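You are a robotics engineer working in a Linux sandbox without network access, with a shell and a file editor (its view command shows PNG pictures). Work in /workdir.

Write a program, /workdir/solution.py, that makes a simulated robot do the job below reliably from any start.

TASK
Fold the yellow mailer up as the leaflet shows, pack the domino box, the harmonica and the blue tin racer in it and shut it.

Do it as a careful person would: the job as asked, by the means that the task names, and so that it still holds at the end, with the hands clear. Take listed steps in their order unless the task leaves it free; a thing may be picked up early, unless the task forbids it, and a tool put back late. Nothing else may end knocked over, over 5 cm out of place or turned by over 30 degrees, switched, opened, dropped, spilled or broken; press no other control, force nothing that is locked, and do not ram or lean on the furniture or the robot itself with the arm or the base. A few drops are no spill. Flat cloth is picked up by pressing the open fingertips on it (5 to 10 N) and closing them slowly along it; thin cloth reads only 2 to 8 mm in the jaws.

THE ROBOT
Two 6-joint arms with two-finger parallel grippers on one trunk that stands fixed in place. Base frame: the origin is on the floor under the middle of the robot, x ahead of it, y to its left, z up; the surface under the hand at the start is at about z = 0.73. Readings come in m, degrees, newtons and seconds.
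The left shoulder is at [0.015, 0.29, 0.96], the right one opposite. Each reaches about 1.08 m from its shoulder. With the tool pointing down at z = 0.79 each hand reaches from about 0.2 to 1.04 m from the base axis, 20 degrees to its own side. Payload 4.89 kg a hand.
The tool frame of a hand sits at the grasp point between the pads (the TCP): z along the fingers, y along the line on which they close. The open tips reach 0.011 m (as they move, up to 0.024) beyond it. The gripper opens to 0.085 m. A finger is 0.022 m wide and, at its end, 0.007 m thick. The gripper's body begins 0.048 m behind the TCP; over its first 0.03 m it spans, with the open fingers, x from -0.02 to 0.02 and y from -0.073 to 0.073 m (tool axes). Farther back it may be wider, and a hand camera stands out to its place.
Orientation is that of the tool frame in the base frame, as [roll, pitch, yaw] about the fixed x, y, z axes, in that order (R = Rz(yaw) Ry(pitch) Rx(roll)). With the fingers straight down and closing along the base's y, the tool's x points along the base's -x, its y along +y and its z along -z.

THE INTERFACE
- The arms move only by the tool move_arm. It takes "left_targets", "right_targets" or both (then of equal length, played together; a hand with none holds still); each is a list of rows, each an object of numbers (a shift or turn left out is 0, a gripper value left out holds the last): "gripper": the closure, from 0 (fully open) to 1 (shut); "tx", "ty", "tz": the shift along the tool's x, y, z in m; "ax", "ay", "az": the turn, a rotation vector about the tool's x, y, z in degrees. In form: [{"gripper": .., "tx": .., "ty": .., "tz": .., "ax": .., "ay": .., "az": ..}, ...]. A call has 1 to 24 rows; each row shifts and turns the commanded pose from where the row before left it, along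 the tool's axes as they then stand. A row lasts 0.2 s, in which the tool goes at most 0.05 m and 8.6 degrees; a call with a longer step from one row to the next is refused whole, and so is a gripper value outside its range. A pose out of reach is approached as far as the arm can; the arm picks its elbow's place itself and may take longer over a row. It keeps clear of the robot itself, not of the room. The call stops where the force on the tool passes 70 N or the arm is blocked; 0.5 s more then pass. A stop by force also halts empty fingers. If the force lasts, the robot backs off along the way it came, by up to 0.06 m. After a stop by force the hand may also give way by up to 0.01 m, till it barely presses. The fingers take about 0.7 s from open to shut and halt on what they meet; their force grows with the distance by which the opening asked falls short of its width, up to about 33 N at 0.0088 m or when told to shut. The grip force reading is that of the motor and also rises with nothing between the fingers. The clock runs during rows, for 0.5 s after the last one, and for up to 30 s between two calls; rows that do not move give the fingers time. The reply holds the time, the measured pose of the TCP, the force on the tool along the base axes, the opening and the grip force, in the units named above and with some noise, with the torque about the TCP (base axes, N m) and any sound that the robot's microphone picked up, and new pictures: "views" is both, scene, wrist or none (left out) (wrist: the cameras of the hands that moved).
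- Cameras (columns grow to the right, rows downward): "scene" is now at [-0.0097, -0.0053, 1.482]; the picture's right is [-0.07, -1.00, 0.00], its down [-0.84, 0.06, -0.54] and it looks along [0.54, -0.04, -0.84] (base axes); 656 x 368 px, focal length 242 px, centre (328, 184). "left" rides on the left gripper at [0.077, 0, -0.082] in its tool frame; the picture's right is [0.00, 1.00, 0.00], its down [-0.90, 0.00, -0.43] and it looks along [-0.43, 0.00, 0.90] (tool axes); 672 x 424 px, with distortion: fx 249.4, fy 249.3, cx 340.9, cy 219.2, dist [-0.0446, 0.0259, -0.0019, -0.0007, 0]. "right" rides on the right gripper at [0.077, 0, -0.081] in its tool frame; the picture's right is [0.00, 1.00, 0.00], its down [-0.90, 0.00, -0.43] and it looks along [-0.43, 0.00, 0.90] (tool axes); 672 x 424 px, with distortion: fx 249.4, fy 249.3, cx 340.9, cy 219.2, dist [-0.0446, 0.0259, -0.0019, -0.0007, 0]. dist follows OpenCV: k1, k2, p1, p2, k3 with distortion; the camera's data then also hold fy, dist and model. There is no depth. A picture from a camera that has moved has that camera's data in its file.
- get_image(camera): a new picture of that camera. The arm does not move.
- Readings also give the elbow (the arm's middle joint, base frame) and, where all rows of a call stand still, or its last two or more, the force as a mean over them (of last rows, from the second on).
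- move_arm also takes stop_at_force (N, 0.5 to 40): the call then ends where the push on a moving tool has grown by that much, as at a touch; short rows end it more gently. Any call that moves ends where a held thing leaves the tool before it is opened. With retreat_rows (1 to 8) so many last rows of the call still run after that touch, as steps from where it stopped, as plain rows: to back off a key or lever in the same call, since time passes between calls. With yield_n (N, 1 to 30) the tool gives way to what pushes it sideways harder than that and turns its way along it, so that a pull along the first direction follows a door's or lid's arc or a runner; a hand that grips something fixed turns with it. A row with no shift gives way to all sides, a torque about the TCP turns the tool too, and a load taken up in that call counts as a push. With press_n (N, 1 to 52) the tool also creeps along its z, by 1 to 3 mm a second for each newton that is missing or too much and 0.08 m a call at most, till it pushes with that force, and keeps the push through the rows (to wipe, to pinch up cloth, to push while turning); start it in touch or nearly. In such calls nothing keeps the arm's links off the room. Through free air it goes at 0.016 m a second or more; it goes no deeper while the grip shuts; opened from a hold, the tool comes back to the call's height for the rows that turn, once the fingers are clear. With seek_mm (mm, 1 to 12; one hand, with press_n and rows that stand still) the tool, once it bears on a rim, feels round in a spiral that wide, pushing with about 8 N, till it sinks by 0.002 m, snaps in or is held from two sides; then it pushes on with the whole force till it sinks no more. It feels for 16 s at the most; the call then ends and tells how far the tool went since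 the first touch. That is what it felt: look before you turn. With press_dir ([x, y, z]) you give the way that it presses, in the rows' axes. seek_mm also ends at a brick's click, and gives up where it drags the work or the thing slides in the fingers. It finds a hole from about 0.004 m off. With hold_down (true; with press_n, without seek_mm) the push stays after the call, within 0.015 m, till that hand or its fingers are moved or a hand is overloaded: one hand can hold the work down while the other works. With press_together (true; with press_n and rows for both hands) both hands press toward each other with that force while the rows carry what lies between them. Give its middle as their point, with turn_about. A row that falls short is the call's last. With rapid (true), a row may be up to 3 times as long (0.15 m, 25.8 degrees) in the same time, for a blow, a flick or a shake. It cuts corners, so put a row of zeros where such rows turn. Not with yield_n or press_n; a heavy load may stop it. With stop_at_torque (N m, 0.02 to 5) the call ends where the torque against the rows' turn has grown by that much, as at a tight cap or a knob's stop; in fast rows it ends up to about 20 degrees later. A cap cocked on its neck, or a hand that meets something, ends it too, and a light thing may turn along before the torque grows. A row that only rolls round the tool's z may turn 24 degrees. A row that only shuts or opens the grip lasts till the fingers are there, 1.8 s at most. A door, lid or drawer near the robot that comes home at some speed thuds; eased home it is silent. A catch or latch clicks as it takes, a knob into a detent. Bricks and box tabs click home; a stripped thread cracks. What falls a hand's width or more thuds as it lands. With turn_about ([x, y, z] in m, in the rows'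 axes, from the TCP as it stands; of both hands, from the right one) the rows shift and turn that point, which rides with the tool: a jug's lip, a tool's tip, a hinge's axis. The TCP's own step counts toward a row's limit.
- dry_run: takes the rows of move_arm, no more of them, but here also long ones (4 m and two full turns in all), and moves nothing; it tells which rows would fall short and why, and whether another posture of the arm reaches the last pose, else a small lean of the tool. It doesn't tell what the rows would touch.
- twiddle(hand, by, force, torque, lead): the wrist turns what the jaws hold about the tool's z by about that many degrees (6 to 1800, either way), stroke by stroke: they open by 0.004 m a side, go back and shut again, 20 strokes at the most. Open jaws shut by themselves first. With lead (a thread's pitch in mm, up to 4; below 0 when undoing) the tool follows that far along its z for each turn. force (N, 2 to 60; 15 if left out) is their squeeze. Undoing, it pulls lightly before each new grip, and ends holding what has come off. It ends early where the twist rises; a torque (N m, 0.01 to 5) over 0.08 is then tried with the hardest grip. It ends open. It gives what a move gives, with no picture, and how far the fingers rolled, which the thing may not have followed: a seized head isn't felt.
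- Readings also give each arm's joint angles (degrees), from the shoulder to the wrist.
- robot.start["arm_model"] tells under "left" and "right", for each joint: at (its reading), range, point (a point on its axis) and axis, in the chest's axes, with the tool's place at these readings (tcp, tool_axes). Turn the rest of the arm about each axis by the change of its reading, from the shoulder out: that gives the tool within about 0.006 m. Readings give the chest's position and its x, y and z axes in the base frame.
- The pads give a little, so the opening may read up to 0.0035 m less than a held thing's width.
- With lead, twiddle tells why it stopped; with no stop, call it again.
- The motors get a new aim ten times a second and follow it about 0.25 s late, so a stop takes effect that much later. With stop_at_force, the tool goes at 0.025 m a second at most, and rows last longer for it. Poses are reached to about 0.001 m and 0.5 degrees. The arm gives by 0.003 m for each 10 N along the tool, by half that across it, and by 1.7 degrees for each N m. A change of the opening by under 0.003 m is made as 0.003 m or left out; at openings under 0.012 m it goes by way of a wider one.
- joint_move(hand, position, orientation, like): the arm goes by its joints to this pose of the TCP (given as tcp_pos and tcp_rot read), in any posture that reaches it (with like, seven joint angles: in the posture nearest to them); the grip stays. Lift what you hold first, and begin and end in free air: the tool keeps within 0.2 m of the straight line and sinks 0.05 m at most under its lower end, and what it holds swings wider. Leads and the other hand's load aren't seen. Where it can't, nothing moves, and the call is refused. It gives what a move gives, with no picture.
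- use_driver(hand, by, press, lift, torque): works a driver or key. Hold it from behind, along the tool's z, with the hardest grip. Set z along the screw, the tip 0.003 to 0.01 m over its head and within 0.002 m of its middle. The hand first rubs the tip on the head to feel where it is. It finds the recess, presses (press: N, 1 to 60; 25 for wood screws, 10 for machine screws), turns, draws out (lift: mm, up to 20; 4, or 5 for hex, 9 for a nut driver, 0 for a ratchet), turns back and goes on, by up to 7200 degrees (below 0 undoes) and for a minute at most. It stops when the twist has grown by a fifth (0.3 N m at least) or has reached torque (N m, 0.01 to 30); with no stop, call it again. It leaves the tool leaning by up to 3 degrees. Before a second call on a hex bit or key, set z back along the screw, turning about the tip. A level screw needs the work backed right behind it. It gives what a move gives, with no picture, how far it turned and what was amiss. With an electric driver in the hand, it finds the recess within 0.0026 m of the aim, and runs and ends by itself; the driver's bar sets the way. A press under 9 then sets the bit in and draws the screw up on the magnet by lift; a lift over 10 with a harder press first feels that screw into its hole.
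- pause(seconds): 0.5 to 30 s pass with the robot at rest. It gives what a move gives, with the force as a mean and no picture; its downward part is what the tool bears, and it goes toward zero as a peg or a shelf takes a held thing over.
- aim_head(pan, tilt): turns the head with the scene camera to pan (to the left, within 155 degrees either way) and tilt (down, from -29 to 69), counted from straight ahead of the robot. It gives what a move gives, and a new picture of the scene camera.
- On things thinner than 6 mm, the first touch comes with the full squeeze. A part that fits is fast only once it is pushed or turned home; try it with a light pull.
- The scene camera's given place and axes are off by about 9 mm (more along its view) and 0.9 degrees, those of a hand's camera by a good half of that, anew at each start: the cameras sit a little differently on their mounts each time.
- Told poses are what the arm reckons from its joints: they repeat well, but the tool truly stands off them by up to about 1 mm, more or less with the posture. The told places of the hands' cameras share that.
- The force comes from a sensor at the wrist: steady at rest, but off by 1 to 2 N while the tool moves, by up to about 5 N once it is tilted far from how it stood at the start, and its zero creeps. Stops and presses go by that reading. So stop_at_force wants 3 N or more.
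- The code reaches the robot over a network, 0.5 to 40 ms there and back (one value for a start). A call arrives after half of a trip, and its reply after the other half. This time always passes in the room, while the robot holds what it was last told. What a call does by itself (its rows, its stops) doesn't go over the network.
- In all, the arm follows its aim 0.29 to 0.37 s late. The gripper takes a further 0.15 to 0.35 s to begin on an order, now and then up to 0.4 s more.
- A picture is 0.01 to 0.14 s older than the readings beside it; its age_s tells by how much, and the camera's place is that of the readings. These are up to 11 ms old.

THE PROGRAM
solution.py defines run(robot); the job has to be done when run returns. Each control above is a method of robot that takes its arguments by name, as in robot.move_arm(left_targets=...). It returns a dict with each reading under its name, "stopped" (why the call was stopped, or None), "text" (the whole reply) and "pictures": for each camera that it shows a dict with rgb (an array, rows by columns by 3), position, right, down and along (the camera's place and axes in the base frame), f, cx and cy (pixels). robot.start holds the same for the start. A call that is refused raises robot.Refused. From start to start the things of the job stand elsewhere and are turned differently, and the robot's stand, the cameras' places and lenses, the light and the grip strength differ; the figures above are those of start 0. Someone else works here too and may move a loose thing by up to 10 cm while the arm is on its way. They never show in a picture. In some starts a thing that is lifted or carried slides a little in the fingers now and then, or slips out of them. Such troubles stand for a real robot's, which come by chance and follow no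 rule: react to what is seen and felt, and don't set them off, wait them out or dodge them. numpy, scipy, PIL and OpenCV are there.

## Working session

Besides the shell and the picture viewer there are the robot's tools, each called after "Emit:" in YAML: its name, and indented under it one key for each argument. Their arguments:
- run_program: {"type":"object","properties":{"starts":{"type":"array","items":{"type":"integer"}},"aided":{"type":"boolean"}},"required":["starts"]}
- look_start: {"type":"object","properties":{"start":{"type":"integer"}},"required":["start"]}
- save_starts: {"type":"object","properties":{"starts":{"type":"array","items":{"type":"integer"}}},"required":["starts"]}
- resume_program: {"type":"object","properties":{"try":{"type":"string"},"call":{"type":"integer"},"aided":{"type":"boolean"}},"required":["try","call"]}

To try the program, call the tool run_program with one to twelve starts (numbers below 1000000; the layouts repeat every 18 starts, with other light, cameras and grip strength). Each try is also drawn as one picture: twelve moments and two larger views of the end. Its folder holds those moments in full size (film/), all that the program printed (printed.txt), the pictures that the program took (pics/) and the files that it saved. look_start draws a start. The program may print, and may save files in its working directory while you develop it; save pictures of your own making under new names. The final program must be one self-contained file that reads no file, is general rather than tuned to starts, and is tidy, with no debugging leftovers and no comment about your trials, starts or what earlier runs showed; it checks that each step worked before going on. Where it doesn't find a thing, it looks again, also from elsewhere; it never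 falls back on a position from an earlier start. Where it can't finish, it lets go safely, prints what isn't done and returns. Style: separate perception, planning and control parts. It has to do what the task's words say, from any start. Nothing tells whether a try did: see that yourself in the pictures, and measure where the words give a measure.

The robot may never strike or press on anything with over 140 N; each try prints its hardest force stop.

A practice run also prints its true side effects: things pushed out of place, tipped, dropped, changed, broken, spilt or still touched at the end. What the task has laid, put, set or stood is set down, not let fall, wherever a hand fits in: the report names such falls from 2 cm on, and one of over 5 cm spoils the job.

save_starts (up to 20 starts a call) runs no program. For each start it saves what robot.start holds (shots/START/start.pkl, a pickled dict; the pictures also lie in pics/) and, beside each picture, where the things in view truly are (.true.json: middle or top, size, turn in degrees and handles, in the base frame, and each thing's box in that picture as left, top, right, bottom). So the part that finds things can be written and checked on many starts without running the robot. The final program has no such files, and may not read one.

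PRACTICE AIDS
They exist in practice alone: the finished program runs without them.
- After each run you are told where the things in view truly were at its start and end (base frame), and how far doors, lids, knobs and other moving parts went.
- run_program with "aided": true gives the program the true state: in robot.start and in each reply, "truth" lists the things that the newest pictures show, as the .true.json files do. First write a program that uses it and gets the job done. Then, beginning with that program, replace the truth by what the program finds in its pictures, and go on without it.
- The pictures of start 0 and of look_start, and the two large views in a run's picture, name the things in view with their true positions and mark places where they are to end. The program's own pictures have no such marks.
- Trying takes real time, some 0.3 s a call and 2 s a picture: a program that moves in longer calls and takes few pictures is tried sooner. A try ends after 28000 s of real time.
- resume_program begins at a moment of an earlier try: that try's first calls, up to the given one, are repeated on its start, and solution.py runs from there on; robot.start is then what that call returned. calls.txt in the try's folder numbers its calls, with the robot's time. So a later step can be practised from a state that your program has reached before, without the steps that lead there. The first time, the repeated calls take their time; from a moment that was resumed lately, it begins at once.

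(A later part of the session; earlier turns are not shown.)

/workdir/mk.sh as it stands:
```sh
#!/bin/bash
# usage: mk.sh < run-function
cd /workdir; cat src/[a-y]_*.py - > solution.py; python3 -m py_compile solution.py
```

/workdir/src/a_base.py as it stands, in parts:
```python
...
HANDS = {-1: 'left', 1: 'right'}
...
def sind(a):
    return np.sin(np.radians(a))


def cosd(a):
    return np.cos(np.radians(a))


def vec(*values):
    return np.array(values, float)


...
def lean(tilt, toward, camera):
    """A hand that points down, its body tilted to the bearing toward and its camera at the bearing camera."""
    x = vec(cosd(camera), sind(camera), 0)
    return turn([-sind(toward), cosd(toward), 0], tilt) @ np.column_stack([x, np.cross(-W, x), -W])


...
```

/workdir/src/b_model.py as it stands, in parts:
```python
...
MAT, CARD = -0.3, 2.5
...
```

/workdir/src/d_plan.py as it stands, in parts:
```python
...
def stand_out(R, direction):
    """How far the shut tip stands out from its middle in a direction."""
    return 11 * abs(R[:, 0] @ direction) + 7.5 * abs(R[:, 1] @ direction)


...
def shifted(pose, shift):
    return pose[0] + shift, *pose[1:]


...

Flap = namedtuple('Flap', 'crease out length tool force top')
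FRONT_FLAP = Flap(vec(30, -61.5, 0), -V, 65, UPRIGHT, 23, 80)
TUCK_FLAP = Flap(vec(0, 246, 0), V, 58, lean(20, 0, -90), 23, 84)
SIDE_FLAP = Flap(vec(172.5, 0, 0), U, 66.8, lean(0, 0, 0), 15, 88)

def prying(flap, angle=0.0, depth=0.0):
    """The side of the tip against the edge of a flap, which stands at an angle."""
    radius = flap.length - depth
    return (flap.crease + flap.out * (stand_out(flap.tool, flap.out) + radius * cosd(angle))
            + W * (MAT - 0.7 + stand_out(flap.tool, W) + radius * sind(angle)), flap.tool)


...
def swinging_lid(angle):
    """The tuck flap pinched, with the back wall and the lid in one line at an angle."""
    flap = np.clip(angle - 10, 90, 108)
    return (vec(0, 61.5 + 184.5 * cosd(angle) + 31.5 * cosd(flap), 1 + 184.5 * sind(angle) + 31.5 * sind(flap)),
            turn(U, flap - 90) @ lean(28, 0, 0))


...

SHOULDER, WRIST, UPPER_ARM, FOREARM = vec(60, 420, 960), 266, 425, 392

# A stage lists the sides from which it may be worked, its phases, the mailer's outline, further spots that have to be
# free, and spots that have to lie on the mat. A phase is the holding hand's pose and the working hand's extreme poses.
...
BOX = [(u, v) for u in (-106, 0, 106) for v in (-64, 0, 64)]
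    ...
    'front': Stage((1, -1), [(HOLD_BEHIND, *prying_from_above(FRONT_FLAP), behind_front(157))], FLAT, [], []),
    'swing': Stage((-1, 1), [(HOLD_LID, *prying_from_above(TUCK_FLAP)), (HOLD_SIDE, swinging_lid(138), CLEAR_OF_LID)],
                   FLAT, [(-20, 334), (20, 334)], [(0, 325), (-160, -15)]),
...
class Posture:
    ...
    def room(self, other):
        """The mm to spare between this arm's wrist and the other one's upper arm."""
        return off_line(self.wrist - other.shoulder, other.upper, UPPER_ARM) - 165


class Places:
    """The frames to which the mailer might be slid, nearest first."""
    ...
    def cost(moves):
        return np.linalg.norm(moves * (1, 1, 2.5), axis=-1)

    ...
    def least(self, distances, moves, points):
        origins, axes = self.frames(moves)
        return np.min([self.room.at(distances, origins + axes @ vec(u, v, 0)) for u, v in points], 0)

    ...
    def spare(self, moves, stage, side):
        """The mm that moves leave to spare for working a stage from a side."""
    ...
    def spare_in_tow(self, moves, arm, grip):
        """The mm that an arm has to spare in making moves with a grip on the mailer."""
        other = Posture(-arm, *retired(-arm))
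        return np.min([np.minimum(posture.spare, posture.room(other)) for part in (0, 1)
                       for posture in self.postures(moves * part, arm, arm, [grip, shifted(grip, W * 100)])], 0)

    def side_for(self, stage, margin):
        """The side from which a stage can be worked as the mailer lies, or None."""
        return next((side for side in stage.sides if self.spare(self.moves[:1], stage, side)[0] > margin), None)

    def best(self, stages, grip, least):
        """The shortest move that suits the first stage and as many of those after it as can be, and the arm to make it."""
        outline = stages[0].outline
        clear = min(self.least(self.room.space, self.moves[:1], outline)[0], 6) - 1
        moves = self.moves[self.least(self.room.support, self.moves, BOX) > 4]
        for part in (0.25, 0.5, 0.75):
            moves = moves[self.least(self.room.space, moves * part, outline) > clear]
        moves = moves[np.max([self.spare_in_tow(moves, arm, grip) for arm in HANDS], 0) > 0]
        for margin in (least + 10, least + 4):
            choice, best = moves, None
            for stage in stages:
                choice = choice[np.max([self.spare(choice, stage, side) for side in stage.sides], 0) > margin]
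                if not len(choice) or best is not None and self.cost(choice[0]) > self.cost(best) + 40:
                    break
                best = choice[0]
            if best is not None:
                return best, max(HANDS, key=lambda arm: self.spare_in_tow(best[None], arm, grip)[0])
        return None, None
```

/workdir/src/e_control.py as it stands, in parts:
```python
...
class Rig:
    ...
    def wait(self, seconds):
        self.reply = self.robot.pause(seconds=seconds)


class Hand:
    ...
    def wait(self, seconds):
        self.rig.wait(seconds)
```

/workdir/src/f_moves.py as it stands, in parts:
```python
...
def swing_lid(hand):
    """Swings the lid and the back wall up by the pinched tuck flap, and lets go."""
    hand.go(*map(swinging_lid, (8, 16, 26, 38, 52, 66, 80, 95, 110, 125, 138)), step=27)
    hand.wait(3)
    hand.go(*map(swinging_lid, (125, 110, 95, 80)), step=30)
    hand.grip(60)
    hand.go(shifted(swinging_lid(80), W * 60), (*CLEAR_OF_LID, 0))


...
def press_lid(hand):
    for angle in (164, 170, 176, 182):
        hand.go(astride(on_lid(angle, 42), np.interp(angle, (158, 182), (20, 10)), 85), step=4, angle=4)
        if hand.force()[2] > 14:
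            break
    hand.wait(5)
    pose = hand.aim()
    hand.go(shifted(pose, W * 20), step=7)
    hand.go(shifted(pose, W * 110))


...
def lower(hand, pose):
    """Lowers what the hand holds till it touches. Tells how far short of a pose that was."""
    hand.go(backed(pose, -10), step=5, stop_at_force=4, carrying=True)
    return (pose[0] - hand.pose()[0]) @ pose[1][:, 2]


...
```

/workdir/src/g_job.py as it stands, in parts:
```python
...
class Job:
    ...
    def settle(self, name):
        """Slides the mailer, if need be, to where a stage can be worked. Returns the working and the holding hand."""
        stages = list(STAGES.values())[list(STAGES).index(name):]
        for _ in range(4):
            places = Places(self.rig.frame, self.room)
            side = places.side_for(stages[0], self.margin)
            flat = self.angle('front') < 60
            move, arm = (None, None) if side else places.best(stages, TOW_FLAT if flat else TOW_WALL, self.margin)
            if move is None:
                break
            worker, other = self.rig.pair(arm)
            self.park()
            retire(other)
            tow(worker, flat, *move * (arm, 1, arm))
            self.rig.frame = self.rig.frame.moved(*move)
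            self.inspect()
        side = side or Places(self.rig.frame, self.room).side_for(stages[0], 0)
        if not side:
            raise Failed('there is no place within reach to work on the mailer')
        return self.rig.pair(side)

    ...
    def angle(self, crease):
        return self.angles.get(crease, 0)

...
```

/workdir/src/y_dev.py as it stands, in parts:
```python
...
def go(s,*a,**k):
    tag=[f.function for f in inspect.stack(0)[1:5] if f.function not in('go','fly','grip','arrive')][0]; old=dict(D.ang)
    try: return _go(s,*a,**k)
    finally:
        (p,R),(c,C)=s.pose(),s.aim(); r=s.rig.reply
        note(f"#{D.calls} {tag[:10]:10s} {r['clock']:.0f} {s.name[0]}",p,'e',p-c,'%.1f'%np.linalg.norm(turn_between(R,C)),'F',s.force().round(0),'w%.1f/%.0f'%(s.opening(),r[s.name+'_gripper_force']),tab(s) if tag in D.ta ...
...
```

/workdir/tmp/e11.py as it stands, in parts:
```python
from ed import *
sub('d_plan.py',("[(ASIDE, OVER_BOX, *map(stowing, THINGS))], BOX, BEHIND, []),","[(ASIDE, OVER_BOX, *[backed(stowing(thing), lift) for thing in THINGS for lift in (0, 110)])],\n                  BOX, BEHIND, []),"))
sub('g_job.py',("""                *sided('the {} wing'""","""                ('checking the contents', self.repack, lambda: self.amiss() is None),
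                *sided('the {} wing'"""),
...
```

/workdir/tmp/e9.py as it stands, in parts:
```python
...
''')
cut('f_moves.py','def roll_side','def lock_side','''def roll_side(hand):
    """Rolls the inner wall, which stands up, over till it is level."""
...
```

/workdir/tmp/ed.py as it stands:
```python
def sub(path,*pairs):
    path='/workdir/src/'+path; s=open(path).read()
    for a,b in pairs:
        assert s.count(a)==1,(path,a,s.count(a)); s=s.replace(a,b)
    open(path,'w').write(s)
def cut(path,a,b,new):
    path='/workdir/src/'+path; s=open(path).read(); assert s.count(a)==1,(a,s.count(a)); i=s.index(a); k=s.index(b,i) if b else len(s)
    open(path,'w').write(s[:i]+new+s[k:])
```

```bash
cd /workdir/tmp; cat > e1.py <<'E'
from ed import *
sub('d_plan.py',
("'crease out length tool force top')","'crease out length tool force top sink')"),
("UPRIGHT, 23, 80)","UPRIGHT, 23, 80, 0)"),("lean(20, 0, -90), 23, 84)","lean(20, 0, -90), 23, 84, 0.3)"),("lean(0, 0, 0), 15, 88)","lean(0, 0, 0), 15, 88, 0)"),
('''    """The side of the tip against the edge of a flap, which stands at an angle."""
    radius = flap.length - depth
''','''    """The side of the tip against the edge of a flap that stands at an angle. A pulling arm rises, so it aims lower."""
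    radius, level = flap.length - depth, MAT - 0.7 - flap.sink * max(depth, 0) * cosd(angle)
'''),
("W * (MAT - 0.7 + stand_out(flap.tool, W) + radius * sind(angle))","W * (level + stand_out(flap.tool, W) + radius * sind(angle))"),
("np.clip(angle - 10, 90, 108)","np.clip(angle - 10, 90, 101)"),("swinging_lid(138)","swinging_lid(131)"))
sub('f_moves.py',("95, 110, 125, 138)), step=27)","95, 110, 122, 131)), step=27)"),("hand.wait(3)\n    hand.go(*map(swinging_lid, (125, 110, 95, 80))","hand.wait(5)\n    hand.go(*map(swinging_lid, (120, 105, 90, 76))"),("shifted(swinging_lid(80), W * 60)","shifted(swinging_lid(76), W * 60)"))
cut('d_plan.py','    def side_for(self','        return None, None','''    def spare_either_way(self, moves, stage):
        return np.max([self.spare(moves, stage, side) for side in stage.sides], 0)

    def side_for(self, stage, margin):
        """The side from which a stage can be worked as the mailer lies, or None."""
        return next((side for side in stage.sides if self.spare(self.moves[:1], stage, side)[0] > margin), None)

    def open_moves(self, outline, grip):
        """The moves that an arm can make, that run into nothing and that leave the box on the mat."""
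        clear = min(self.least(self.room.space, self.moves[:1], outline)[0], 6) - 1
        moves = self.moves[self.least(self.room.support, self.moves, BOX) > 4]
        for part in (0.25, 0.5, 0.75):
            moves = moves[self.least(self.room.space, moves * part, outline) > clear]
        return moves[np.max([self.spare_in_tow(moves, arm, grip) for arm in HANDS], 0) > 0]

    def best(self, stages, grip, least):
        """The shortest move that suits the first stage and as many of those after it as can be, and the arm to make it."""
        moves, best = self.open_moves(stages[0].outline, grip), None
        margin = min(least + 10, self.spare_either_way(moves, stages[0]).max(initial=-99) - 4)
        if margin < self.spare_either_way(self.moves[:1], stages[0])[0]:
            return None, None
        for stage in stages:
            moves = moves[self.spare_either_way(moves, stage) > margin]
            if not len(moves) or best is not None and self.cost(moves[0]) > self.cost(best) + 40:
                break
            best = moves[0]
        return best, best is not None and max(HANDS, key=lambda arm: self.spare_in_tow(best[None], arm, grip)[0])
''')
sub('g_job.py',("        side = side or Places(self.rig.frame, self.room).side_for(stages[0], 0)\n","        places = Places(self.rig.frame, self.room)\n        side = side or places.side_for(stages[0], 0) or places.side_for(stages[0], -12)\n"))
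E
python3 e1.py; cat ed.py; tail -25 ../src/d_plan.py
```

```text
def sub(path,*pairs):
    path='/workdir/src/'+path; s=open(path).read()
    for a,b in pairs:
        assert s.count(a)==1,(path,a,s.count(a)); s=s.replace(a,b)
    open(path,'w').write(s)
def cut(path,a,b,new):
    path='/workdir/src/'+path; s=open(path).read(); assert s.count(a)==1,(a,s.count(a)); i=s.index(a); k=s.index(b,i) if b else len(s)
    open(path,'w').write(s[:i]+new+s[k:])
    def side_for(self, stage, margin):
        """The side from which a stage can be worked as the mailer lies, or None."""
        return next((side for side in stage.sides if self.spare(self.moves[:1], stage, side)[0] > margin), None)

    def open_moves(self, outline, grip):
        """The moves that an arm can make, that run into nothing and that leave the box on the mat."""
        clear = min(self.least(self.room.space, self.moves[:1], outline)[0], 6) - 1
        moves = self.moves[self.least(self.room.support, self.moves, BOX) > 4]
        for part in (0.25, 0.5, 0.75):
            moves = moves[self.least(self.room.space, moves * part, outline) > clear]
        return moves[np.max([self.spare_in_tow(moves, arm, grip) for arm in HANDS], 0) > 0]

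    def best(self, stages, grip, least):
        """The shortest move that suits the first stage and as many of those after it as can be, and the arm to make it."""
        moves, best = self.open_moves(stages[0].outline, grip), None
        margin = min(least + 10, self.spare_either_way(moves, stages[0]).max(initial=-99) - 4)
        if margin < self.spare_either_way(self.moves[:1], stages[0])[0]:
            return None, None
        for stage in stages:
            moves = moves[self.spare_either_way(moves, stage) > margin]
            if not len(moves) or best is not None and self.cost(moves[0]) > self.cost(best) + 40:
                break
            best = moves[0]
        return best, best is not None and max(HANDS, key=lambda arm: self.spare_in_tow(best[None], arm, grip)[0])
        return None, None
```

```bash
cd /workdir/tmp; cat > e1.py <<'E'
from ed import *
cut('d_plan.py','    def best(self',None,'''    def best(self, stages, grip, least):
        """The shortest move that suits the first stage and as many of those after it as can be, and the arm to make it."""
        moves = self.open_moves(stages[0].outline, grip)
        spares = self.spare_either_way(moves, stages[0])
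        margin = min(least + 10, spares.max(initial=LEAST_SPARE) - 4)
        if margin < max(self.spare_either_way(self.moves[:1], stages[0])[0], LEAST_SPARE):
            return None, None
        moves = moves[spares > margin]
        for stage in stages[1:]:
            better = moves[self.spare_either_way(moves, stage) > margin]
            if not len(better) or self.cost(better[0]) > self.cost(moves[0]) + 40:
                break
            moves = better
        return moves[0], max(HANDS, key=lambda arm: self.spare_in_tow(moves[:1], arm, grip)[0])
''')
sub('d_plan.py',("SHOULDER, WRIST, UPPER_ARM, FOREARM = vec(60, 420, 960), 266, 425, 392\n","SHOULDER, WRIST, UPPER_ARM, FOREARM = vec(60, 420, 960), 266, 425, 392\nLEAST_SPARE = -12\n"))
sub('g_job.py',("side_for(stages[0], -12)","side_for(stages[0], LEAST_SPARE)"))
E
python3 e1.py; cd ..; echo "run=dev()" | ./mk.sh; cd tmp; python3 - <<'E'
from scipy.spatial.transform import Rotation
import numpy as np, scipy
print(scipy.__version__, Rotation.from_rotvec(np.zeros((0,3))).as_matrix().shape)
E
head -12 arms.py; time python3 audit.py
```

```text
1.16.1 (0, 3, 3)
import sys; sys.path.insert(0,'/workdir')
import glob,inspect
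src=''.join(open(f).read() for f in sorted(glob.glob('/workdir/src/[a-x]_*.py'))); exec(src)
np.set_printoptions(precision=1,suppress=True,linewidth=200)
NAMES=['upper','elbow','fore','w1','w2','w3','grip','fing','cam']; RAD=np.array([55,58,42,42,42,42,42,14,25])
def body(arm,P,T):
    m=vec(1,-arm,1); x,z=T[...,0]*m,T[...,2]*m; P=P*m; C=P-266*z; w=C-SHOULDER; away=np.hypot(w[...,0],w[...,1])
    h=np.arctan2(w[...,1],w[...,0])+np.arcsin(np.minimum(133/away,1)); a=np.stack([np.sin(h),-np.cos(h),0*h],-1)
    l=np.cross(a,z); bend=np.linalg.norm(l,axis=-1); l=l/bend[...,None]; W1=C-133*a-100*l; d=W1-SHOULDER; s=np.linalg.norm(d,axis=-1,keepdims=True); e=d/s
    n=np.cross(a,e); n*=np.sign(n[...,2:3]+1e-9) ; al=(425**2-392**2+s**2)/(2*s); E=SHOULDER+e*al+n*np.sqrt(np.maximum(425**2-al**2,0)); S=SHOULDER+0*E
    seg=[(S+138*a,E+138*a),(E-10*a,E+150*a),(E+7*a,W1+7*a),(W1-15*a,W1+133*a),(W1+133*a-15*l,C),(C-15*z,C+100*z),(C+100*z,C+190*z),(C+190*z,P),(P-106*z+50*x,P-106*z+80*x)]
    return np.stack([np.stack(p,-2) for p in seg],-3)*m, s[...,0], away, bend, (x*l).sum(-1), w[...,0]
0 (381,152,-102) 1>(393,149,-77) 5>(404,152,-92)
1 (377,96,-67) 4>(399,106,-57) 5>(419,119,-92)
2 (405,199,-100) 1>(433,219,-75) 5>(430,230,-85)
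3 (434,201,-104) 1>(451,172,-99)
4 (518,147,-84) 2>(494,145,-94)
5 (407,249,-53) 2>(443,261,-43) 4>(458,312,-73) 12>(467,240,-73)
6 (450,102,-93)
7 (412,45,-75) 5>(435,51,-90)
8 (424,93,-80) 5>(436,95,-90)
9 (360,115,-83) 5>(370,129,-98)
10 (396,203,-102) 1>(443,193,-87)
11 (429,98,-99) 4>(443,108,-94)
12 (502,194,-91)
13 (405,188,-69) 5>(416,192,-89)
14 (439,214,-91) 1>(439,202,-86)
15 (346,203,-74) 2>(406,257,-84) 12>(432,236,-79)
16 (688,219,-130) 5>(690,202,-110) 8>(666,172,-110) 12>(631,108,-65)
17 (414,98,-88) 2>(401,121,-78) 5>(411,135,-93)
real	0m14.599s
user	0m14.392s
sys	0m0.387s
```

Emit:
run_program:
  starts: [70,57,60,61,62,65,66]
  aided: true

```text
start 70: the program ran to its end; ended at 880 s after 467 calls; force stops 0; side effects: none; picture: runs/056_start70/film.png
truly, at the start (base frame, m): yellow mailer middle [0.69, 0.215, 0.731], turned -130.0 degrees; domino box middle [0.478, -0.085, 0.748], turned -144.0 degrees; yellow mailer inside top [0.694, 0.212, 0.733], turned -130.0 degrees; harmonica middle [0.572, -0.226, 0.748], turned -143.0 degrees; blue tin racer middle [0.528, -0.16, 0.748], turned -153.0 degrees; yellow mailer front wall middle [0.618, 0.275, 0.731], turned to 0.0 degrees (shut 90.0, open 0.0); yellow mailer right front ear middle [0.538, 0.176, 0.731], turned to -0.0 degrees (shut 90.0, open 0.0); yellow mailer right outer wall middle [0.604, 0.11, 0.731], turned to 0.0 degrees (shut 90.0, open 0.0); yellow mailer right wall top middle [0.581, 0.083, 0.731], turned to 0.0 degrees (shut 90.0, open 0.0); yellow mailer right inner wall middle [0.558, 0.056, 0.731], turned to 0.0 degrees (shut 90.0, open 0.0); yellow mailer left front ear middle [0.701, 0.372, 0.731], turned to -0.0 degrees (shut 90.0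, open 0.0); posting board middle [0.516, -0.143, 0.734], turned -147.0 degrees; yellow mailer back wall middle [0.763, 0.155, 0.731], turned to -0.0 degrees (shut 90.0, open 0.0); yellow mailer right back ear middle [0.68, 0.058, 0.731], turned to 0.0 degrees (shut 90.0, open 0.0); mailer leaflet middle [0.969, -0.27, 0.863], turned -124.0 degrees; yellow mailer left outer wall middle [0.777, 0.32, 0.731], turned to 0.0 degrees (shut 90.0, open 0.0)
truly, at the end (base frame, m): yellow mailer left wall top middle [0.59, 0.207, 0.797], turned to 89.2 degrees (shut 90.0, open 0.0); yellow mailer right wall top middle [0.673, 0.024, 0.797], turned to 89.3 degrees (shut 90.0, open 0.0); yellow mailer left lid wing middle [0.594, 0.199, 0.771], turned to 89.1 degrees (shut 90.0, open 0.0); yellow mailer left outer wall middle [0.589, 0.21, 0.764], turned to 89.6 degrees (shut 90.0, open 0.0); yellow mailer right lid wing middle [0.67, 0.031, 0.771], turned to 89.1 degrees (shut 90.0, open 0.0); yellow mailer right outer wall middle [0.674, 0.021, 0.764], turned to 89.6 degrees (shut 90.0, open 0.0); yellow mailer left inner wall middle [0.592, 0.203, 0.765], turned to 90.1 degrees (shut 90.0, open 0.0); yellow mailer right inner wall middle [0.671, 0.027, 0.765], turned to 90.1 degrees (shut 90.0, open 0.0); yellow mailer lid middle [0.632, 0.115, 0.795], turned to 90.5 degrees (shut 90.0, open 0.0); yellow mailer back wall middle [0.687, 0.14, 0.764], turned to 91.1 degrees (shut 90.0, open 0.0); yellow mailer tuck flap middle [0.578, 0.091, 0.764], turned to 89.2 degrees (shut 90.0, open 0.0); yellow mailer front wall middle [0.575, 0.09, 0.764], turned to 89.2 degrees (shut 90.0, open 0.0); posting board middle [0.516, -0.143, 0.734], turned -147.0 degrees; mailer leaflet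 middle [0.969, -0.27, 0.863], turned -124.0 degrees
truly, parts that move: yellow mailer front wall turns from 90 (shut) to 0 (open) degrees: 0 at the start, 0 to 158.6 on the way, 89.2 at the end; yellow mailer right front ear turns from 90 (shut) to 0 (open) degrees: -0 at the start, -68.8 to 155.1 on the way, 89.5 at the end; yellow mailer right outer wall turns from 90 (shut) to 0 (open) degrees: 0 at the start, 0 to 90.5 on the way, 89.6 at the end; yellow mailer right wall top turns from 90 (shut) to 0 (open) degrees: 0 at the start, -3 to 92.1 on the way, 89.3 at the end; yellow mailer right inner wall turns from 90 (shut) to 0 (open) degrees: 0 at the start, 0 to 138.4 on the way, 90.1 at the end; yellow mailer left front ear turns from 90 (shut) to 0 (open) degrees: -0 at the start, -68.8 to 154.7 on the way, 89.5 at the end; yellow mailer back wall turns from 90 (shut) to 0 (open) degrees: -0 at the start, -0.1 to 159.4 on the way, 91.1 at the end; yellow mailer right back ear turns from 90 (shut) to 0 (open) degrees: 0 at the start, -72.9 to 152.4 on the way, 89.6 at the end
The mailer is folded, packed and shut.

start 57: the program ran to its end; ended at 208 s after 117 calls; force stops 7, the hardest at 70 N; side effects: none; picture: runs/056_start57/film.png
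truly, at the start (base frame, m): yellow mailer middle [0.439, 0.201, 0.731], turned -104.0 degrees; domino box middle [0.551, -0.22, 0.748], turned -64.0 degrees; yellow mailer inside top [0.443, 0.2, 0.733], turned -104.0 degrees; harmonica middle [0.708, -0.153, 0.748], turned -63.0 degrees; blue tin racer middle [0.634, -0.184, 0.748], turned -73.0 degrees; posting board middle [0.616, -0.192, 0.734], turned -67.0 degrees; yellow mailer left back ear middle [0.559, 0.303, 0.731], turned to 0.0 degrees (shut 90.0, open 0.0); yellow mailer left outer wall middle [0.471, 0.333, 0.731], turned to 0.0 degrees (shut 90.0, open 0.0); yellow mailer left wall top middle [0.48, 0.368, 0.731], turned to 0.0 degrees (shut 90.0, open 0.0); yellow mailer back wall middle [0.531, 0.179, 0.731], turned to -0.0 degrees (shut 90.0, open 0.0); yellow mailer left lid wing middle [0.648, 0.27, 0.731], turned to 0.0 degrees (shut 90.0, open 0.0); yellow mailer left inner wall middle [0.488, 0.402, 0.731], turned to 0.0 degrees (shut 90.0, open 0.0); yellow mailer lid middle [0.62, 0.157, 0.731], turned to -0.0 degrees (shut 90.0, open 0.0); yellow mailer left front ear middle [0.379, 0.347, 0.731], turned to -0.0 degrees (shut 90.0, open 0.0); yellow mailer front wall middle [0.348, 0.223, 0.731], turned to 0.0 degrees (shut 90.0, open 0.0); yellow mailer right lid wing middle [0.594, 0.044, 0.731], turned to 0.0 degrees (shut 90.0, open 0.0)
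truly, at the end (base frame, m): yellow mailer middle [0.447, 0.189, 0.731], turned -102.0 degrees; domino box middle [0.551, -0.22, 0.748], turned -64.0 degrees; yellow mailer inside top [0.451, 0.188, 0.733], turned -102.0 degrees; harmonica middle [0.708, -0.153, 0.748], turned -63.0 degrees; blue tin racer middle [0.634, -0.184, 0.748], turned -73.0 degrees; yellow mailer left wall top middle [0.483, 0.357, 0.732], turned to -0.1 degrees (shut 90.0, open 0.0); yellow mailer right wall top middle [0.411, 0.021, 0.732], turned to 0.0 degrees (shut 90.0, open 0.0); yellow mailer left inner wall middle [0.49, 0.391, 0.732], turned to -0.0 degrees (shut 90.0, open 0.0); yellow mailer right inner wall middle [0.403, -0.014, 0.732], turned to 0.0 degrees (shut 90.0, open 0.0); yellow mailer left outer wall middle [0.475, 0.322, 0.732], turned to 0.1 degrees (shut 90.0, open 0.0); yellow mailer right outer wall middle [0.418, 0.056, 0.732], turned to 0.0 degrees (shut 90.0, open 0.0); yellow mailer left back ear middle [0.564, 0.294, 0.732], turned to 0.0 degrees (shut 90.0, open 0.0); yellow mailer right back ear middle [0.51, 0.045, 0.732], turned to 0.3 degrees (shut 90.0, open 0.0); yellow mailer left front ear middle [0.383, 0.333, 0.732], turned to 0.0 degrees (shut 90.0, open 0.0); yellow mailer right front ear middle [0.329, 0.084, 0.732], turned to 0.1 degrees (shut 90.0, open 0.0); yellow mailer left lid wing middle [0.654, 0.263, 0.732], turned to 0.0 degrees (shut 90.0, open 0.0)
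truly, parts that move: yellow mailer left back ear turns from 90 (shut) to 0 (open) degrees: 0 at the start, 0 to 0 on the way, 0 at the end; yellow mailer left outer wall turns from 90 (shut) to 0 (open) degrees: 0 at the start, 0 to 0.3 on the way, 0.1 at the end; yellow mailer left wall top turns from 90 (shut) to 0 (open) degrees: 0 at the start, -0.1 to 0 on the way, -0.1 at the end; yellow mailer back wall turns from 90 (shut) to 0 (open) degrees: -0 at the start, -0 to -0 on the way, 0 at the end; yellow mailer left lid wing turns from 90 (shut) to 0 (open) degrees: 0 at the start, 0 to 0 on the way, 0 at the end; yellow mailer left inner wall turns from 90 (shut) to 0 (open) degrees: 0 at the start, 0 to 0 on the way, -0 at the end; yellow mailer lid turns from 90 (shut) to 0 (open) degrees: -0 at the start, -0 to -0 on the way, 0 at the end; yellow mailer left front ear turns from 90 (shut) to 0 (open) degrees: -0 at the start, -0 to -0 on the way, 0 at the end
the front wall: the left hand was stopped: stopped in row 8 (left hand): the force on the tool passed its limit at 70 N (the readings are from after the stop); the commanded pose is now the measured one
the front wall: the left hand was stopped: stopped in row 5 (left hand): the force on the tool passed its limit at 70 N (the readings are from after the stop); the commanded pose is now the measured one
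the front wall: the left hand was stopped: stopped in row 4 (left hand): the force on the tool passed its limit at 70 N (the readings are from after the stop); the commanded pose is now the measured one
the front wall: the left hand was stopped: stopped in row 4 (left hand): the force on the tool passed its limit at 70 N (the readings are from after the stop); the commanded pose is now the measured one
the front wall: the left hand was stopped: stopped in row 6 (left hand): the force on the tool passed its limit at 70 N (the readings are from after the stop); the commanded pose is now the measured one
the front wall: the left hand was stopped: stopped in row 6 (left hand): the force on the tool passed its limit at 70 N (the readings are from after the stop); the commanded pose is now the measured one
Not done: the front wall, lifting the lid, the back wall, the right ears, the left ears, the left side wall, the right side wall, packing the harmonica, packing the racer, packing the domino box, checking the contents, the right wing, the left wing, the tuck flap, shutting the lid

start 60: the program ran to its end; ended at 803 s after 440 calls; force stops 0; side effects: none; picture: runs/056_start60/film.png
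truly, at the start (base frame, m): yellow mailer middle [0.455, 0.099, 0.731], turned -93.0 degrees; domino box middle [0.377, -0.25, 0.748], turned -103.0 degrees; yellow mailer inside top [0.459, 0.099, 0.733], turned -93.0 degrees; harmonica middle [0.541, -0.297, 0.748], turned -102.0 degrees; blue tin racer middle [0.464, -0.275, 0.748], turned -112.0 degrees; yellow mailer back wall middle [0.549, 0.094, 0.731], turned to -0.0 degrees (shut 90.0, open 0.0); yellow mailer left back ear middle [0.554, 0.222, 0.731], turned to 0.0 degrees (shut 90.0, open 0.0); yellow mailer left outer wall middle [0.462, 0.235, 0.731], turned to 0.0 degrees (shut 90.0, open 0.0); yellow mailer lid middle [0.641, 0.09, 0.731], turned to -0.0 degrees (shut 90.0, open 0.0); yellow mailer left lid wing middle [0.648, 0.206, 0.731], turned to 0.0 degrees (shut 90.0, open 0.0); yellow mailer left wall top middle [0.464, 0.271, 0.731], turned to 0.0 degrees (shut 90.0, open 0.0); yellow mailer left inner wall middle [0.465, 0.306, 0.731], turned to 0.0 degrees (shut 90.0, open 0.0); yellow mailer right back ear middle [0.541, -0.033, 0.731], turned to 0.0 degrees (shut 90.0, open 0.0); yellow mailer front wall middle [0.361, 0.104, 0.731], turned to 0.0 degrees (shut 90.0, open 0.0); yellow mailer left front ear middle [0.369, 0.231, 0.731], turned to -0.0 degrees (shut 90.0, open 0.0); yellow mailer tuck flap middle [0.73, 0.085, 0.731], turned to -0.0 degrees (shut 90.0, open 0.0)
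truly, at the end (base frame, m): yellow mailer left wall top middle [0.467, 0.207, 0.797], turned to 89.1 degrees (shut 90.0, open 0.0); yellow mailer right wall top middle [0.454, 0.007, 0.797], turned to 88.9 degrees (shut 90.0, open 0.0); yellow mailer left lid wing middle [0.467, 0.199, 0.77], turned to 89.1 degrees (shut 90.0, open 0.0); yellow mailer left outer wall middle [0.467, 0.21, 0.764], turned to 89.6 degrees (shut 90.0, open 0.0); yellow mailer right lid wing middle [0.455, 0.015, 0.77], turned to 89.1 degrees (shut 90.0, open 0.0); yellow mailer right outer wall middle [0.454, 0.004, 0.764], turned to 89.6 degrees (shut 90.0, open 0.0); yellow mailer left inner wall middle [0.467, 0.203, 0.765], turned to 90.3 degrees (shut 90.0, open 0.0); yellow mailer right inner wall middle [0.455, 0.011, 0.765], turned to 90.5 degrees (shut 90.0, open 0.0); yellow mailer lid middle [0.461, 0.107, 0.794], turned to 91.3 degrees (shut 90.0, open 0.0); yellow mailer back wall middle [0.521, 0.103, 0.764], turned to 90.9 degrees (shut 90.0, open 0.0); yellow mailer tuck flap middle [0.402, 0.111, 0.763], turned to 88.3 degrees (shut 90.0, open 0.0); yellow mailer front wall middle [0.399, 0.111, 0.764], turned to 89.5 degrees (shut 90.0, open 0.0); posting board middle [0.445, -0.27, 0.734], turned -106.0 degrees; mailer leaflet middle [0.918, 0.119, 0.863], turned -105.0 degrees
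truly, parts that move: yellow mailer back wall turns from 90 (shut) to 0 (open) degrees: -0 at the start, -0.1 to 159.3 on the way, 90.9 at the end; yellow mailer left back ear turns from 90 (shut) to 0 (open) degrees: 0 at the start, -72.5 to 152.5 on the way, 89.6 at the end; yellow mailer left outer wall turns from 90 (shut) to 0 (open) degrees: 0 at the start, 0 to 90.4 on the way, 89.6 at the end; yellow mailer lid turns from 90 (shut) to 0 (open) degrees: -0 at the start, -82.7 to 91.3 on the way, 91.3 at the end; yellow mailer left lid wing turns from 90 (shut) to 0 (open) degrees: 0 at the start, 0 to 147.2 on the way, 89.1 at the end; yellow mailer left wall top turns from 90 (shut) to 0 (open) degrees: 0 at the start, -3.3 to 91.3 on the way, 89.1 at the end; yellow mailer left inner wall turns from 90 (shut) to 0 (open) degrees: 0 at the start, 0 to 126.5 on the way, 90.3 at the end; yellow mailer right back ear turns from 90 (shut) to 0 (open) degrees: 0 at the start, -72.5 to 154.9 on the way, 89.6 at the end
packing the domino box: the fingers shut on nothing
The mailer is folded, packed and shut.

start 61: the program ran to its end; ended at 827 s after 441 calls; force stops 1, the hardest at 70 N; side effects: none; picture: runs/056_start61/film.png
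truly, at the start (base frame, m): yellow mailer middle [0.416, 0.045, 0.731], turned -75.0 degrees; domino box middle [0.602, -0.309, 0.748], turned 106.0 degrees; yellow mailer inside top [0.419, 0.046, 0.733], turned -75.0 degrees; harmonica middle [0.436, -0.348, 0.748], turned 107.0 degrees; blue tin racer middle [0.514, -0.33, 0.748], turned 97.0 degrees; yellow mailer right lid wing middle [0.627, -0.017, 0.731], turned to 0.0 degrees (shut 90.0, open 0.0); yellow mailer lid middle [0.595, 0.095, 0.731], turned to -0.0 degrees (shut 90.0, open 0.0); yellow mailer tuck flap middle [0.681, 0.118, 0.731], turned to -0.0 degrees (shut 90.0, open 0.0); yellow mailer right back ear middle [0.539, -0.053, 0.731], turned to 0.0 degrees (shut 90.0, open 0.0); yellow mailer back wall middle [0.506, 0.07, 0.731], turned to -0.0 degrees (shut 90.0, open 0.0); mailer leaflet middle [0.899, 0.099, 0.863], turned -86.0 degrees; yellow mailer left lid wing middle [0.565, 0.207, 0.731], turned to 0.0 degrees (shut 90.0, open 0.0); yellow mailer right outer wall middle [0.451, -0.086, 0.731], turned to 0.0 degrees (shut 90.0, open 0.0); yellow mailer left back ear middle [0.471, 0.193, 0.731], turned to 0.0 degrees (shut 90.0, open 0.0); yellow mailer right wall top middle [0.461, -0.12, 0.731], turned to 0.0 degrees (shut 90.0, open 0.0); yellow mailer right inner wall middle [0.47, -0.154, 0.731], turned to 0.0 degrees (shut 90.0, open 0.0)
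truly, at the end (base frame, m): yellow mailer left wall top middle [0.437, 0.158, 0.796], turned to 91.2 degrees (shut 90.0, open 0.0); yellow mailer right wall top middle [0.442, -0.043, 0.797], turned to 89.5 degrees (shut 90.0, open 0.0); yellow mailer left lid wing middle [0.438, 0.15, 0.77], turned to 89.1 degrees (shut 90.0, open 0.0); yellow mailer left outer wall middle [0.437, 0.161, 0.764], turned to 89.6 degrees (shut 90.0, open 0.0); yellow mailer right lid wing middle [0.443, -0.035, 0.77], turned to 89.1 degrees (shut 90.0, open 0.0); yellow mailer right outer wall middle [0.442, -0.046, 0.764], turned to 89.6 degrees (shut 90.0, open 0.0); yellow mailer left inner wall middle [0.437, 0.154, 0.764], turned to 88.1 degrees (shut 90.0, open 0.0); yellow mailer right inner wall middle [0.442, -0.039, 0.765], turned to 89.9 degrees (shut 90.0, open 0.0); yellow mailer left front ear middle [0.403, 0.157, 0.763], turned to 89.5 degrees (shut 90.0, open 0.0); yellow mailer lid middle [0.44, 0.057, 0.795], turned to 91.0 degrees (shut 90.0, open 0.0); yellow mailer back wall middle [0.501, 0.059, 0.764], turned to 90.9 degrees (shut 90.0, open 0.0); yellow mailer tuck flap middle [0.381, 0.056, 0.763], turned to 88.6 degrees (shut 90.0, open 0.0); yellow mailer front wall middle [0.378, 0.056, 0.764], turned to 89.5 degrees (shut 90.0, open 0.0); posting board middle [0.534, -0.326, 0.734], turned 103.0 degrees
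truly, parts that move: yellow mailer right lid wing turns from 90 (shut) to 0 (open) degrees: 0 at the start, -3.3 to 146.6 on the way, 89.1 at the end; yellow mailer lid turns from 90 (shut) to 0 (open) degrees: -0 at the start, -82.8 to 91 on the way, 91 at the end; yellow mailer tuck flap turns from 90 (shut) to 0 (open) degrees: -0 at the start, -31.3 to 105.5 on the way, 88.6 at the end; yellow mailer right back ear turns from 90 (shut) to 0 (open) degrees: 0 at the start, -74.9 to 153.9 on the way, 89.6 at the end; yellow mailer back wall turns from 90 (shut) to 0 (open) degrees: -0 at the start, -0.1 to 160.1 on the way, 90.9 at the end; yellow mailer left lid wing turns from 90 (shut) to 0 (open) degrees: 0 at the start, 0 to 147.8 on the way, 89.1 at the end; yellow mailer right outer wall turns from 90 (shut) to 0 (open) degrees: 0 at the start, -0.2 to 90.5 on the way, 89.6 at the end; yellow mailer left back ear turns from 90 (shut) to 0 (open) degrees: 0 at the start, -74.9 to 151.7 on the way, 89.6 at the end
the left side wall: the left hand was stopped: stopped in row 6 (right hand): the force on the tool passed its limit at 70 N (the readings are from after the stop); the commanded pose is now the measured one
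The mailer is folded, packed and shut.

start 62: the program ran to its end; ended at 784 s after 418 calls; force stops 0; side effects: none; picture: runs/056_start62/film.png
truly, at the start (base frame, m): yellow mailer middle [0.422, 0.093, 0.731], turned -80.0 degrees; domino box middle [0.51, -0.279, 0.748], turned -71.0 degrees; yellow mailer inside top [0.426, 0.094, 0.733], turned -80.0 degrees; harmonica middle [0.673, -0.232, 0.748], turned -70.0 degrees; blue tin racer middle [0.597, -0.254, 0.748], turned -80.0 degrees; yellow mailer tuck flap middle [0.693, 0.139, 0.731], turned to -0.0 degrees (shut 90.0, open 0.0); yellow mailer lid middle [0.606, 0.125, 0.731], turned to -0.0 degrees (shut 90.0, open 0.0); yellow mailer left lid wing middle [0.587, 0.239, 0.731], turned to 0.0 degrees (shut 90.0, open 0.0); posting board middle [0.577, -0.26, 0.734], turned -74.0 degrees; yellow mailer back wall middle [0.515, 0.109, 0.731], turned to -0.0 degrees (shut 90.0, open 0.0); yellow mailer right lid wing middle [0.626, 0.01, 0.731], turned to 0.0 degrees (shut 90.0, open 0.0); yellow mailer left back ear middle [0.492, 0.235, 0.731], turned to 0.0 degrees (shut 90.0, open 0.0); mailer leaflet middle [0.932, 0.069, 0.863], turned -78.0 degrees; yellow mailer right inner wall middle [0.456, -0.111, 0.731], turned to 0.0 degrees (shut 90.0, open 0.0); yellow mailer right back ear middle [0.535, -0.017, 0.731], turned to 0.0 degrees (shut 90.0, open 0.0); yellow mailer right wall top middle [0.451, -0.076, 0.731], turned to 0.0 degrees (shut 90.0, open 0.0)
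truly, at the end (base frame, m): yellow mailer left wall top middle [0.44, 0.204, 0.797], turned to 90.1 degrees (shut 90.0, open 0.0); yellow mailer right wall top middle [0.435, 0.003, 0.797], turned to 89.3 degrees (shut 90.0, open 0.0); yellow mailer left lid wing middle [0.44, 0.196, 0.771], turned to 89.1 degrees (shut 90.0, open 0.0); yellow mailer left outer wall middle [0.44, 0.207, 0.764], turned to 89.6 degrees (shut 90.0, open 0.0); yellow mailer right lid wing middle [0.436, 0.011, 0.771], turned to 89.1 degrees (shut 90.0, open 0.0); yellow mailer right outer wall middle [0.435, 0.0, 0.764], turned to 89.6 degrees (shut 90.0, open 0.0); yellow mailer left inner wall middle [0.44, 0.2, 0.764], turned to 89.2 degrees (shut 90.0, open 0.0); yellow mailer right inner wall middle [0.436, 0.007, 0.765], turned to 90.1 degrees (shut 90.0, open 0.0); yellow mailer lid middle [0.438, 0.104, 0.795], turned to 90.4 degrees (shut 90.0, open 0.0); yellow mailer back wall middle [0.499, 0.102, 0.764], turned to 90.8 degrees (shut 90.0, open 0.0); yellow mailer tuck flap middle [0.379, 0.105, 0.765], turned to 89.2 degrees (shut 90.0, open 0.0); yellow mailer front wall middle [0.376, 0.105, 0.764], turned to 89.5 degrees (shut 90.0, open 0.0); posting board middle [0.577, -0.26, 0.734], turned -74.0 degrees
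truly, parts that move: yellow mailer tuck flap turns from 90 (shut) to 0 (open) degrees: -0 at the start, -32.6 to 108 on the way, 89.2 at the end; yellow mailer lid turns from 90 (shut) to 0 (open) degrees: -0 at the start, -82.5 to 90.4 on the way, 90.4 at the end; yellow mailer left lid wing turns from 90 (shut) to 0 (open) degrees: 0 at the start, 0 to 147.2 on the way, 89.1 at the end; yellow mailer back wall turns from 90 (shut) to 0 (open) degrees: -0 at the start, -0.1 to 159.3 on the way, 90.8 at the end; yellow mailer right lid wing turns from 90 (shut) to 0 (open) degrees: 0 at the start, -3.4 to 146.9 on the way, 89.1 at the end; yellow mailer left back ear turns from 90 (shut) to 0 (open) degrees: 0 at the start, -72.6 to 154.4 on the way, 89.6 at the end; yellow mailer right inner wall turns from 90 (shut) to 0 (open) degrees: 0 at the start, 0 to 139.2 on the way, 90.1 at the end; yellow mailer right back ear turns from 90 (shut) to 0 (open) degrees: 0 at the start, -72.6 to 153.5 on the way, 89.6 at the end
The mailer is folded, packed and shut.

start 65: the program ran to its end; ended at 687 s after 373 calls; force stops 0; side effects: none; picture: runs/056_start65/film.png
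truly, at the start (base frame, m): yellow mailer middle [0.428, 0.097, 0.731], turned -99.0 degrees; domino box middle [0.529, -0.254, 0.748], turned -107.0 degrees; yellow mailer inside top [0.432, 0.096, 0.733], turned -99.0 degrees; harmonica middle [0.689, -0.312, 0.748], turned -106.0 degrees; blue tin racer middle [0.614, -0.284, 0.748], turned -116.0 degrees; yellow mailer lid middle [0.613, 0.068, 0.731], turned to -0.0 degrees (shut 90.0, open 0.0); yellow mailer left lid wing middle [0.631, 0.183, 0.731], turned to 0.0 degrees (shut 90.0, open 0.0); yellow mailer back wall middle [0.521, 0.083, 0.731], turned to -0.0 degrees (shut 90.0, open 0.0); yellow mailer tuck flap middle [0.7, 0.055, 0.731], turned to -0.0 degrees (shut 90.0, open 0.0); yellow mailer left back ear middle [0.54, 0.209, 0.731], turned to 0.0 degrees (shut 90.0, open 0.0); yellow mailer right lid wing middle [0.596, -0.047, 0.731], turned to 0.0 degrees (shut 90.0, open 0.0); yellow mailer right back ear middle [0.501, -0.043, 0.731], turned to 0.0 degrees (shut 90.0, open 0.0); posting board middle [0.595, -0.278, 0.734], turned -110.0 degrees; yellow mailer left outer wall middle [0.449, 0.231, 0.731], turned to 0.0 degrees (shut 90.0, open 0.0); yellow mailer left wall top middle [0.455, 0.267, 0.731], turned to 0.0 degrees (shut 90.0, open 0.0); yellow mailer left inner wall middle [0.46, 0.302, 0.731], turned to 0.0 degrees (shut 90.0, open 0.0)
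truly, at the end (base frame, m): yellow mailer middle [0.434, 0.121, 0.731], turned -93.0 degrees; domino box middle [0.529, -0.254, 0.748], turned -107.0 degrees; yellow mailer inside top [0.438, 0.121, 0.733], turned -93.0 degrees; harmonica middle [0.689, -0.312, 0.748], turned -106.0 degrees; mailer leaflet middle [0.98, 0.116, 0.863], turned -87.0 degrees; yellow mailer left lid wing middle [0.546, 0.231, 0.84], turned to 0.3 degrees (shut 90.0, open 0.0); yellow mailer left wall top middle [0.44, 0.221, 0.797], turned to 90.1 degrees (shut 90.0, open 0.0); yellow mailer left outer wall middle [0.44, 0.224, 0.764], turned to 89.6 degrees (shut 90.0, open 0.0); yellow mailer left back ear middle [0.475, 0.219, 0.763], turned to 89.5 degrees (shut 90.0, open 0.0); yellow mailer left inner wall middle [0.44, 0.217, 0.764], turned to 89.3 degrees (shut 90.0, open 0.0); yellow mailer tuck flap middle [0.599, 0.111, 0.905], turned to 4.6 degrees (shut 90.0, open 0.0); yellow mailer lid middle [0.539, 0.115, 0.839], turned to -43.5 degrees (shut 90.0, open 0.0); yellow mailer back wall middle [0.496, 0.117, 0.764], turned to 89.2 degrees (shut 90.0, open 0.0); yellow mailer front wall middle [0.373, 0.124, 0.764], turned to 89.3 degrees (shut 90.0, open 0.0); yellow mailer right lid wing middle [0.533, -0.001, 0.84], turned to -1.1 degrees (shut 90.0, open 0.0); yellow mailer right wall top middle [0.429, 0.021, 0.797], turned to 90.3 degrees (shut 90.0, open 0.0)
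truly, parts that move: yellow mailer lid turns from 90 (shut) to 0 (open) degrees: -0 at the start, -82.6 to 5.6 on the way, -43.5 at the end; yellow mailer left lid wing turns from 90 (shut) to 0 (open) degrees: 0 at the start, 0 to 0.4 on the way, 0.3 at the end; yellow mailer back wall turns from 90 (shut) to 0 (open) degrees: -0 at the start, -0.1 to 159.3 on the way, 89.2 at the end; yellow mailer tuck flap turns from 90 (shut) to 0 (open) degrees: -0 at the start, -31.5 to 90 on the way, 4.6 at the end; yellow mailer left back ear turns from 90 (shut) to 0 (open) degrees: 0 at the start, -72.5 to 153 on the way, 89.5 at the end; yellow mailer right lid wing turns from 90 (shut) to 0 (open) degrees: 0 at the start, -4 to 0.5 on the way, -1.1 at the end; yellow mailer right back ear turns from 90 (shut) to 0 (open) degrees: 0 at the start, -72.5 to 153 on the way, 89.5 at the end; yellow mailer left outer wall turns from 90 (shut) to 0 (open) degrees: 0 at the start, 0 to 90.8 on the way, 89.6 at the end
packing the harmonica: a finger came down on something
packing the harmonica: a finger came down on something
packing the harmonica: a finger came down on something
packing the harmonica: a finger came down on something
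packing the harmonica: a finger came down on something
packing the harmonica: it lies out of reach
Not done: packing the harmonica, packing the racer, packing the domino box, checking the contents, the right wing, the left wing, the tuck flap, shutting the lid

start 66: the program ran to its end; ended at 811 s after 437 calls; force stops 0; side effects: none; picture: runs/056_start66/film.png
truly, at the start (base frame, m): yellow mailer middle [0.499, 0.193, 0.731], turned -91.0 degrees; domino box middle [0.557, -0.182, 0.748], turned 93.0 degrees; yellow mailer inside top [0.503, 0.193, 0.733], turned -91.0 degrees; harmonica middle [0.387, -0.182, 0.748], turned 94.0 degrees; blue tin racer middle [0.467, -0.182, 0.748], turned 84.0 degrees; yellow mailer lid middle [0.685, 0.191, 0.731], turned to -0.0 degrees (shut 90.0, open 0.0); yellow mailer back wall middle [0.593, 0.192, 0.731], turned to -0.0 degrees (shut 90.0, open 0.0); yellow mailer left lid wing middle [0.688, 0.307, 0.731], turned to 0.0 degrees (shut 90.0, open 0.0); yellow mailer left back ear middle [0.594, 0.319, 0.731], turned to 0.0 degrees (shut 90.0, open 0.0); yellow mailer tuck flap middle [0.774, 0.189, 0.731], turned to -0.0 degrees (shut 90.0, open 0.0); yellow mailer right lid wing middle [0.685, 0.074, 0.731], turned to 0.0 degrees (shut 90.0, open 0.0); yellow mailer left outer wall middle [0.501, 0.329, 0.731], turned to 0.0 degrees (shut 90.0, open 0.0); yellow mailer right back ear middle [0.59, 0.065, 0.731], turned to 0.0 degrees (shut 90.0, open 0.0); posting board middle [0.487, -0.182, 0.734], turned 90.0 degrees; yellow mailer left wall top middle [0.502, 0.365, 0.731], turned to 0.0 degrees (shut 90.0, open 0.0); mailer leaflet middle [0.956, 0.237, 0.863], turned -105.0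 degrees
truly, at the end (base frame, m): yellow mailer left wall top middle [0.499, 0.295, 0.797], turned to 89.3 degrees (shut 90.0, open 0.0); yellow mailer right wall top middle [0.489, 0.095, 0.797], turned to 88.9 degrees (shut 90.0, open 0.0); yellow mailer left lid wing middle [0.499, 0.287, 0.77], turned to 89.1 degrees (shut 90.0, open 0.0); yellow mailer right lid wing middle [0.49, 0.102, 0.77], turned to 89.1 degrees (shut 90.0, open 0.0); yellow mailer left outer wall middle [0.499, 0.298, 0.764], turned to 89.6 degrees (shut 90.0, open 0.0); yellow mailer right outer wall middle [0.489, 0.091, 0.764], turned to 89.6 degrees (shut 90.0, open 0.0); yellow mailer left inner wall middle [0.498, 0.291, 0.765], turned to 90.0 degrees (shut 90.0, open 0.0); yellow mailer right inner wall middle [0.489, 0.098, 0.765], turned to 90.4 degrees (shut 90.0, open 0.0); yellow mailer lid middle [0.494, 0.195, 0.795], turned to 91.1 degrees (shut 90.0, open 0.0); yellow mailer back wall middle [0.555, 0.192, 0.764], turned to 90.8 degrees (shut 90.0, open 0.0); yellow mailer tuck flap middle [0.435, 0.197, 0.763], turned to 88.5 degrees (shut 90.0, open 0.0); yellow mailer front wall middle [0.432, 0.198, 0.764], turned to 89.6 degrees (shut 90.0, open 0.0); posting board middle [0.487, -0.182, 0.734], turned 90.0 degrees; mailer leaflet middle [0.956, 0.237, 0.863], turned -105.0 degrees
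truly, parts that move: yellow mailer lid turns from 90 (shut) to 0 (open) degrees: -0 at the start, -83.3 to 91.1 on the way, 91.1 at the end; yellow mailer back wall turns from 90 (shut) to 0 (open) degrees: -0 at the start, -0.1 to 159.5 on the way, 90.8 at the end; yellow mailer left lid wing turns from 90 (shut) to 0 (open) degrees: 0 at the start, 0 to 146.8 on the way, 89.1 at the end; yellow mailer left back ear turns from 90 (shut) to 0 (open) degrees: 0 at the start, -73.1 to 153.2 on the way, 89.6 at the end; yellow mailer tuck flap turns from 90 (shut) to 0 (open) degrees: -0 at the start, -32 to 106.3 on the way, 88.5 at the end; yellow mailer right lid wing turns from 90 (shut) to 0 (open) degrees: 0 at the start, -3.8 to 146.8 on the way, 89.1 at the end; yellow mailer left outer wall turns from 90 (shut) to 0 (open) degrees: 0 at the start, 0 to 90.8 on the way, 89.6 at the end; yellow mailer right back ear turns from 90 (shut) to 0 (open) degrees: 0 at the start, -73.1 to 152.7 on the way, 89.6 at the end
packing the racer: it slipped from the fingers
The mailer is folded, packed and shut.
```

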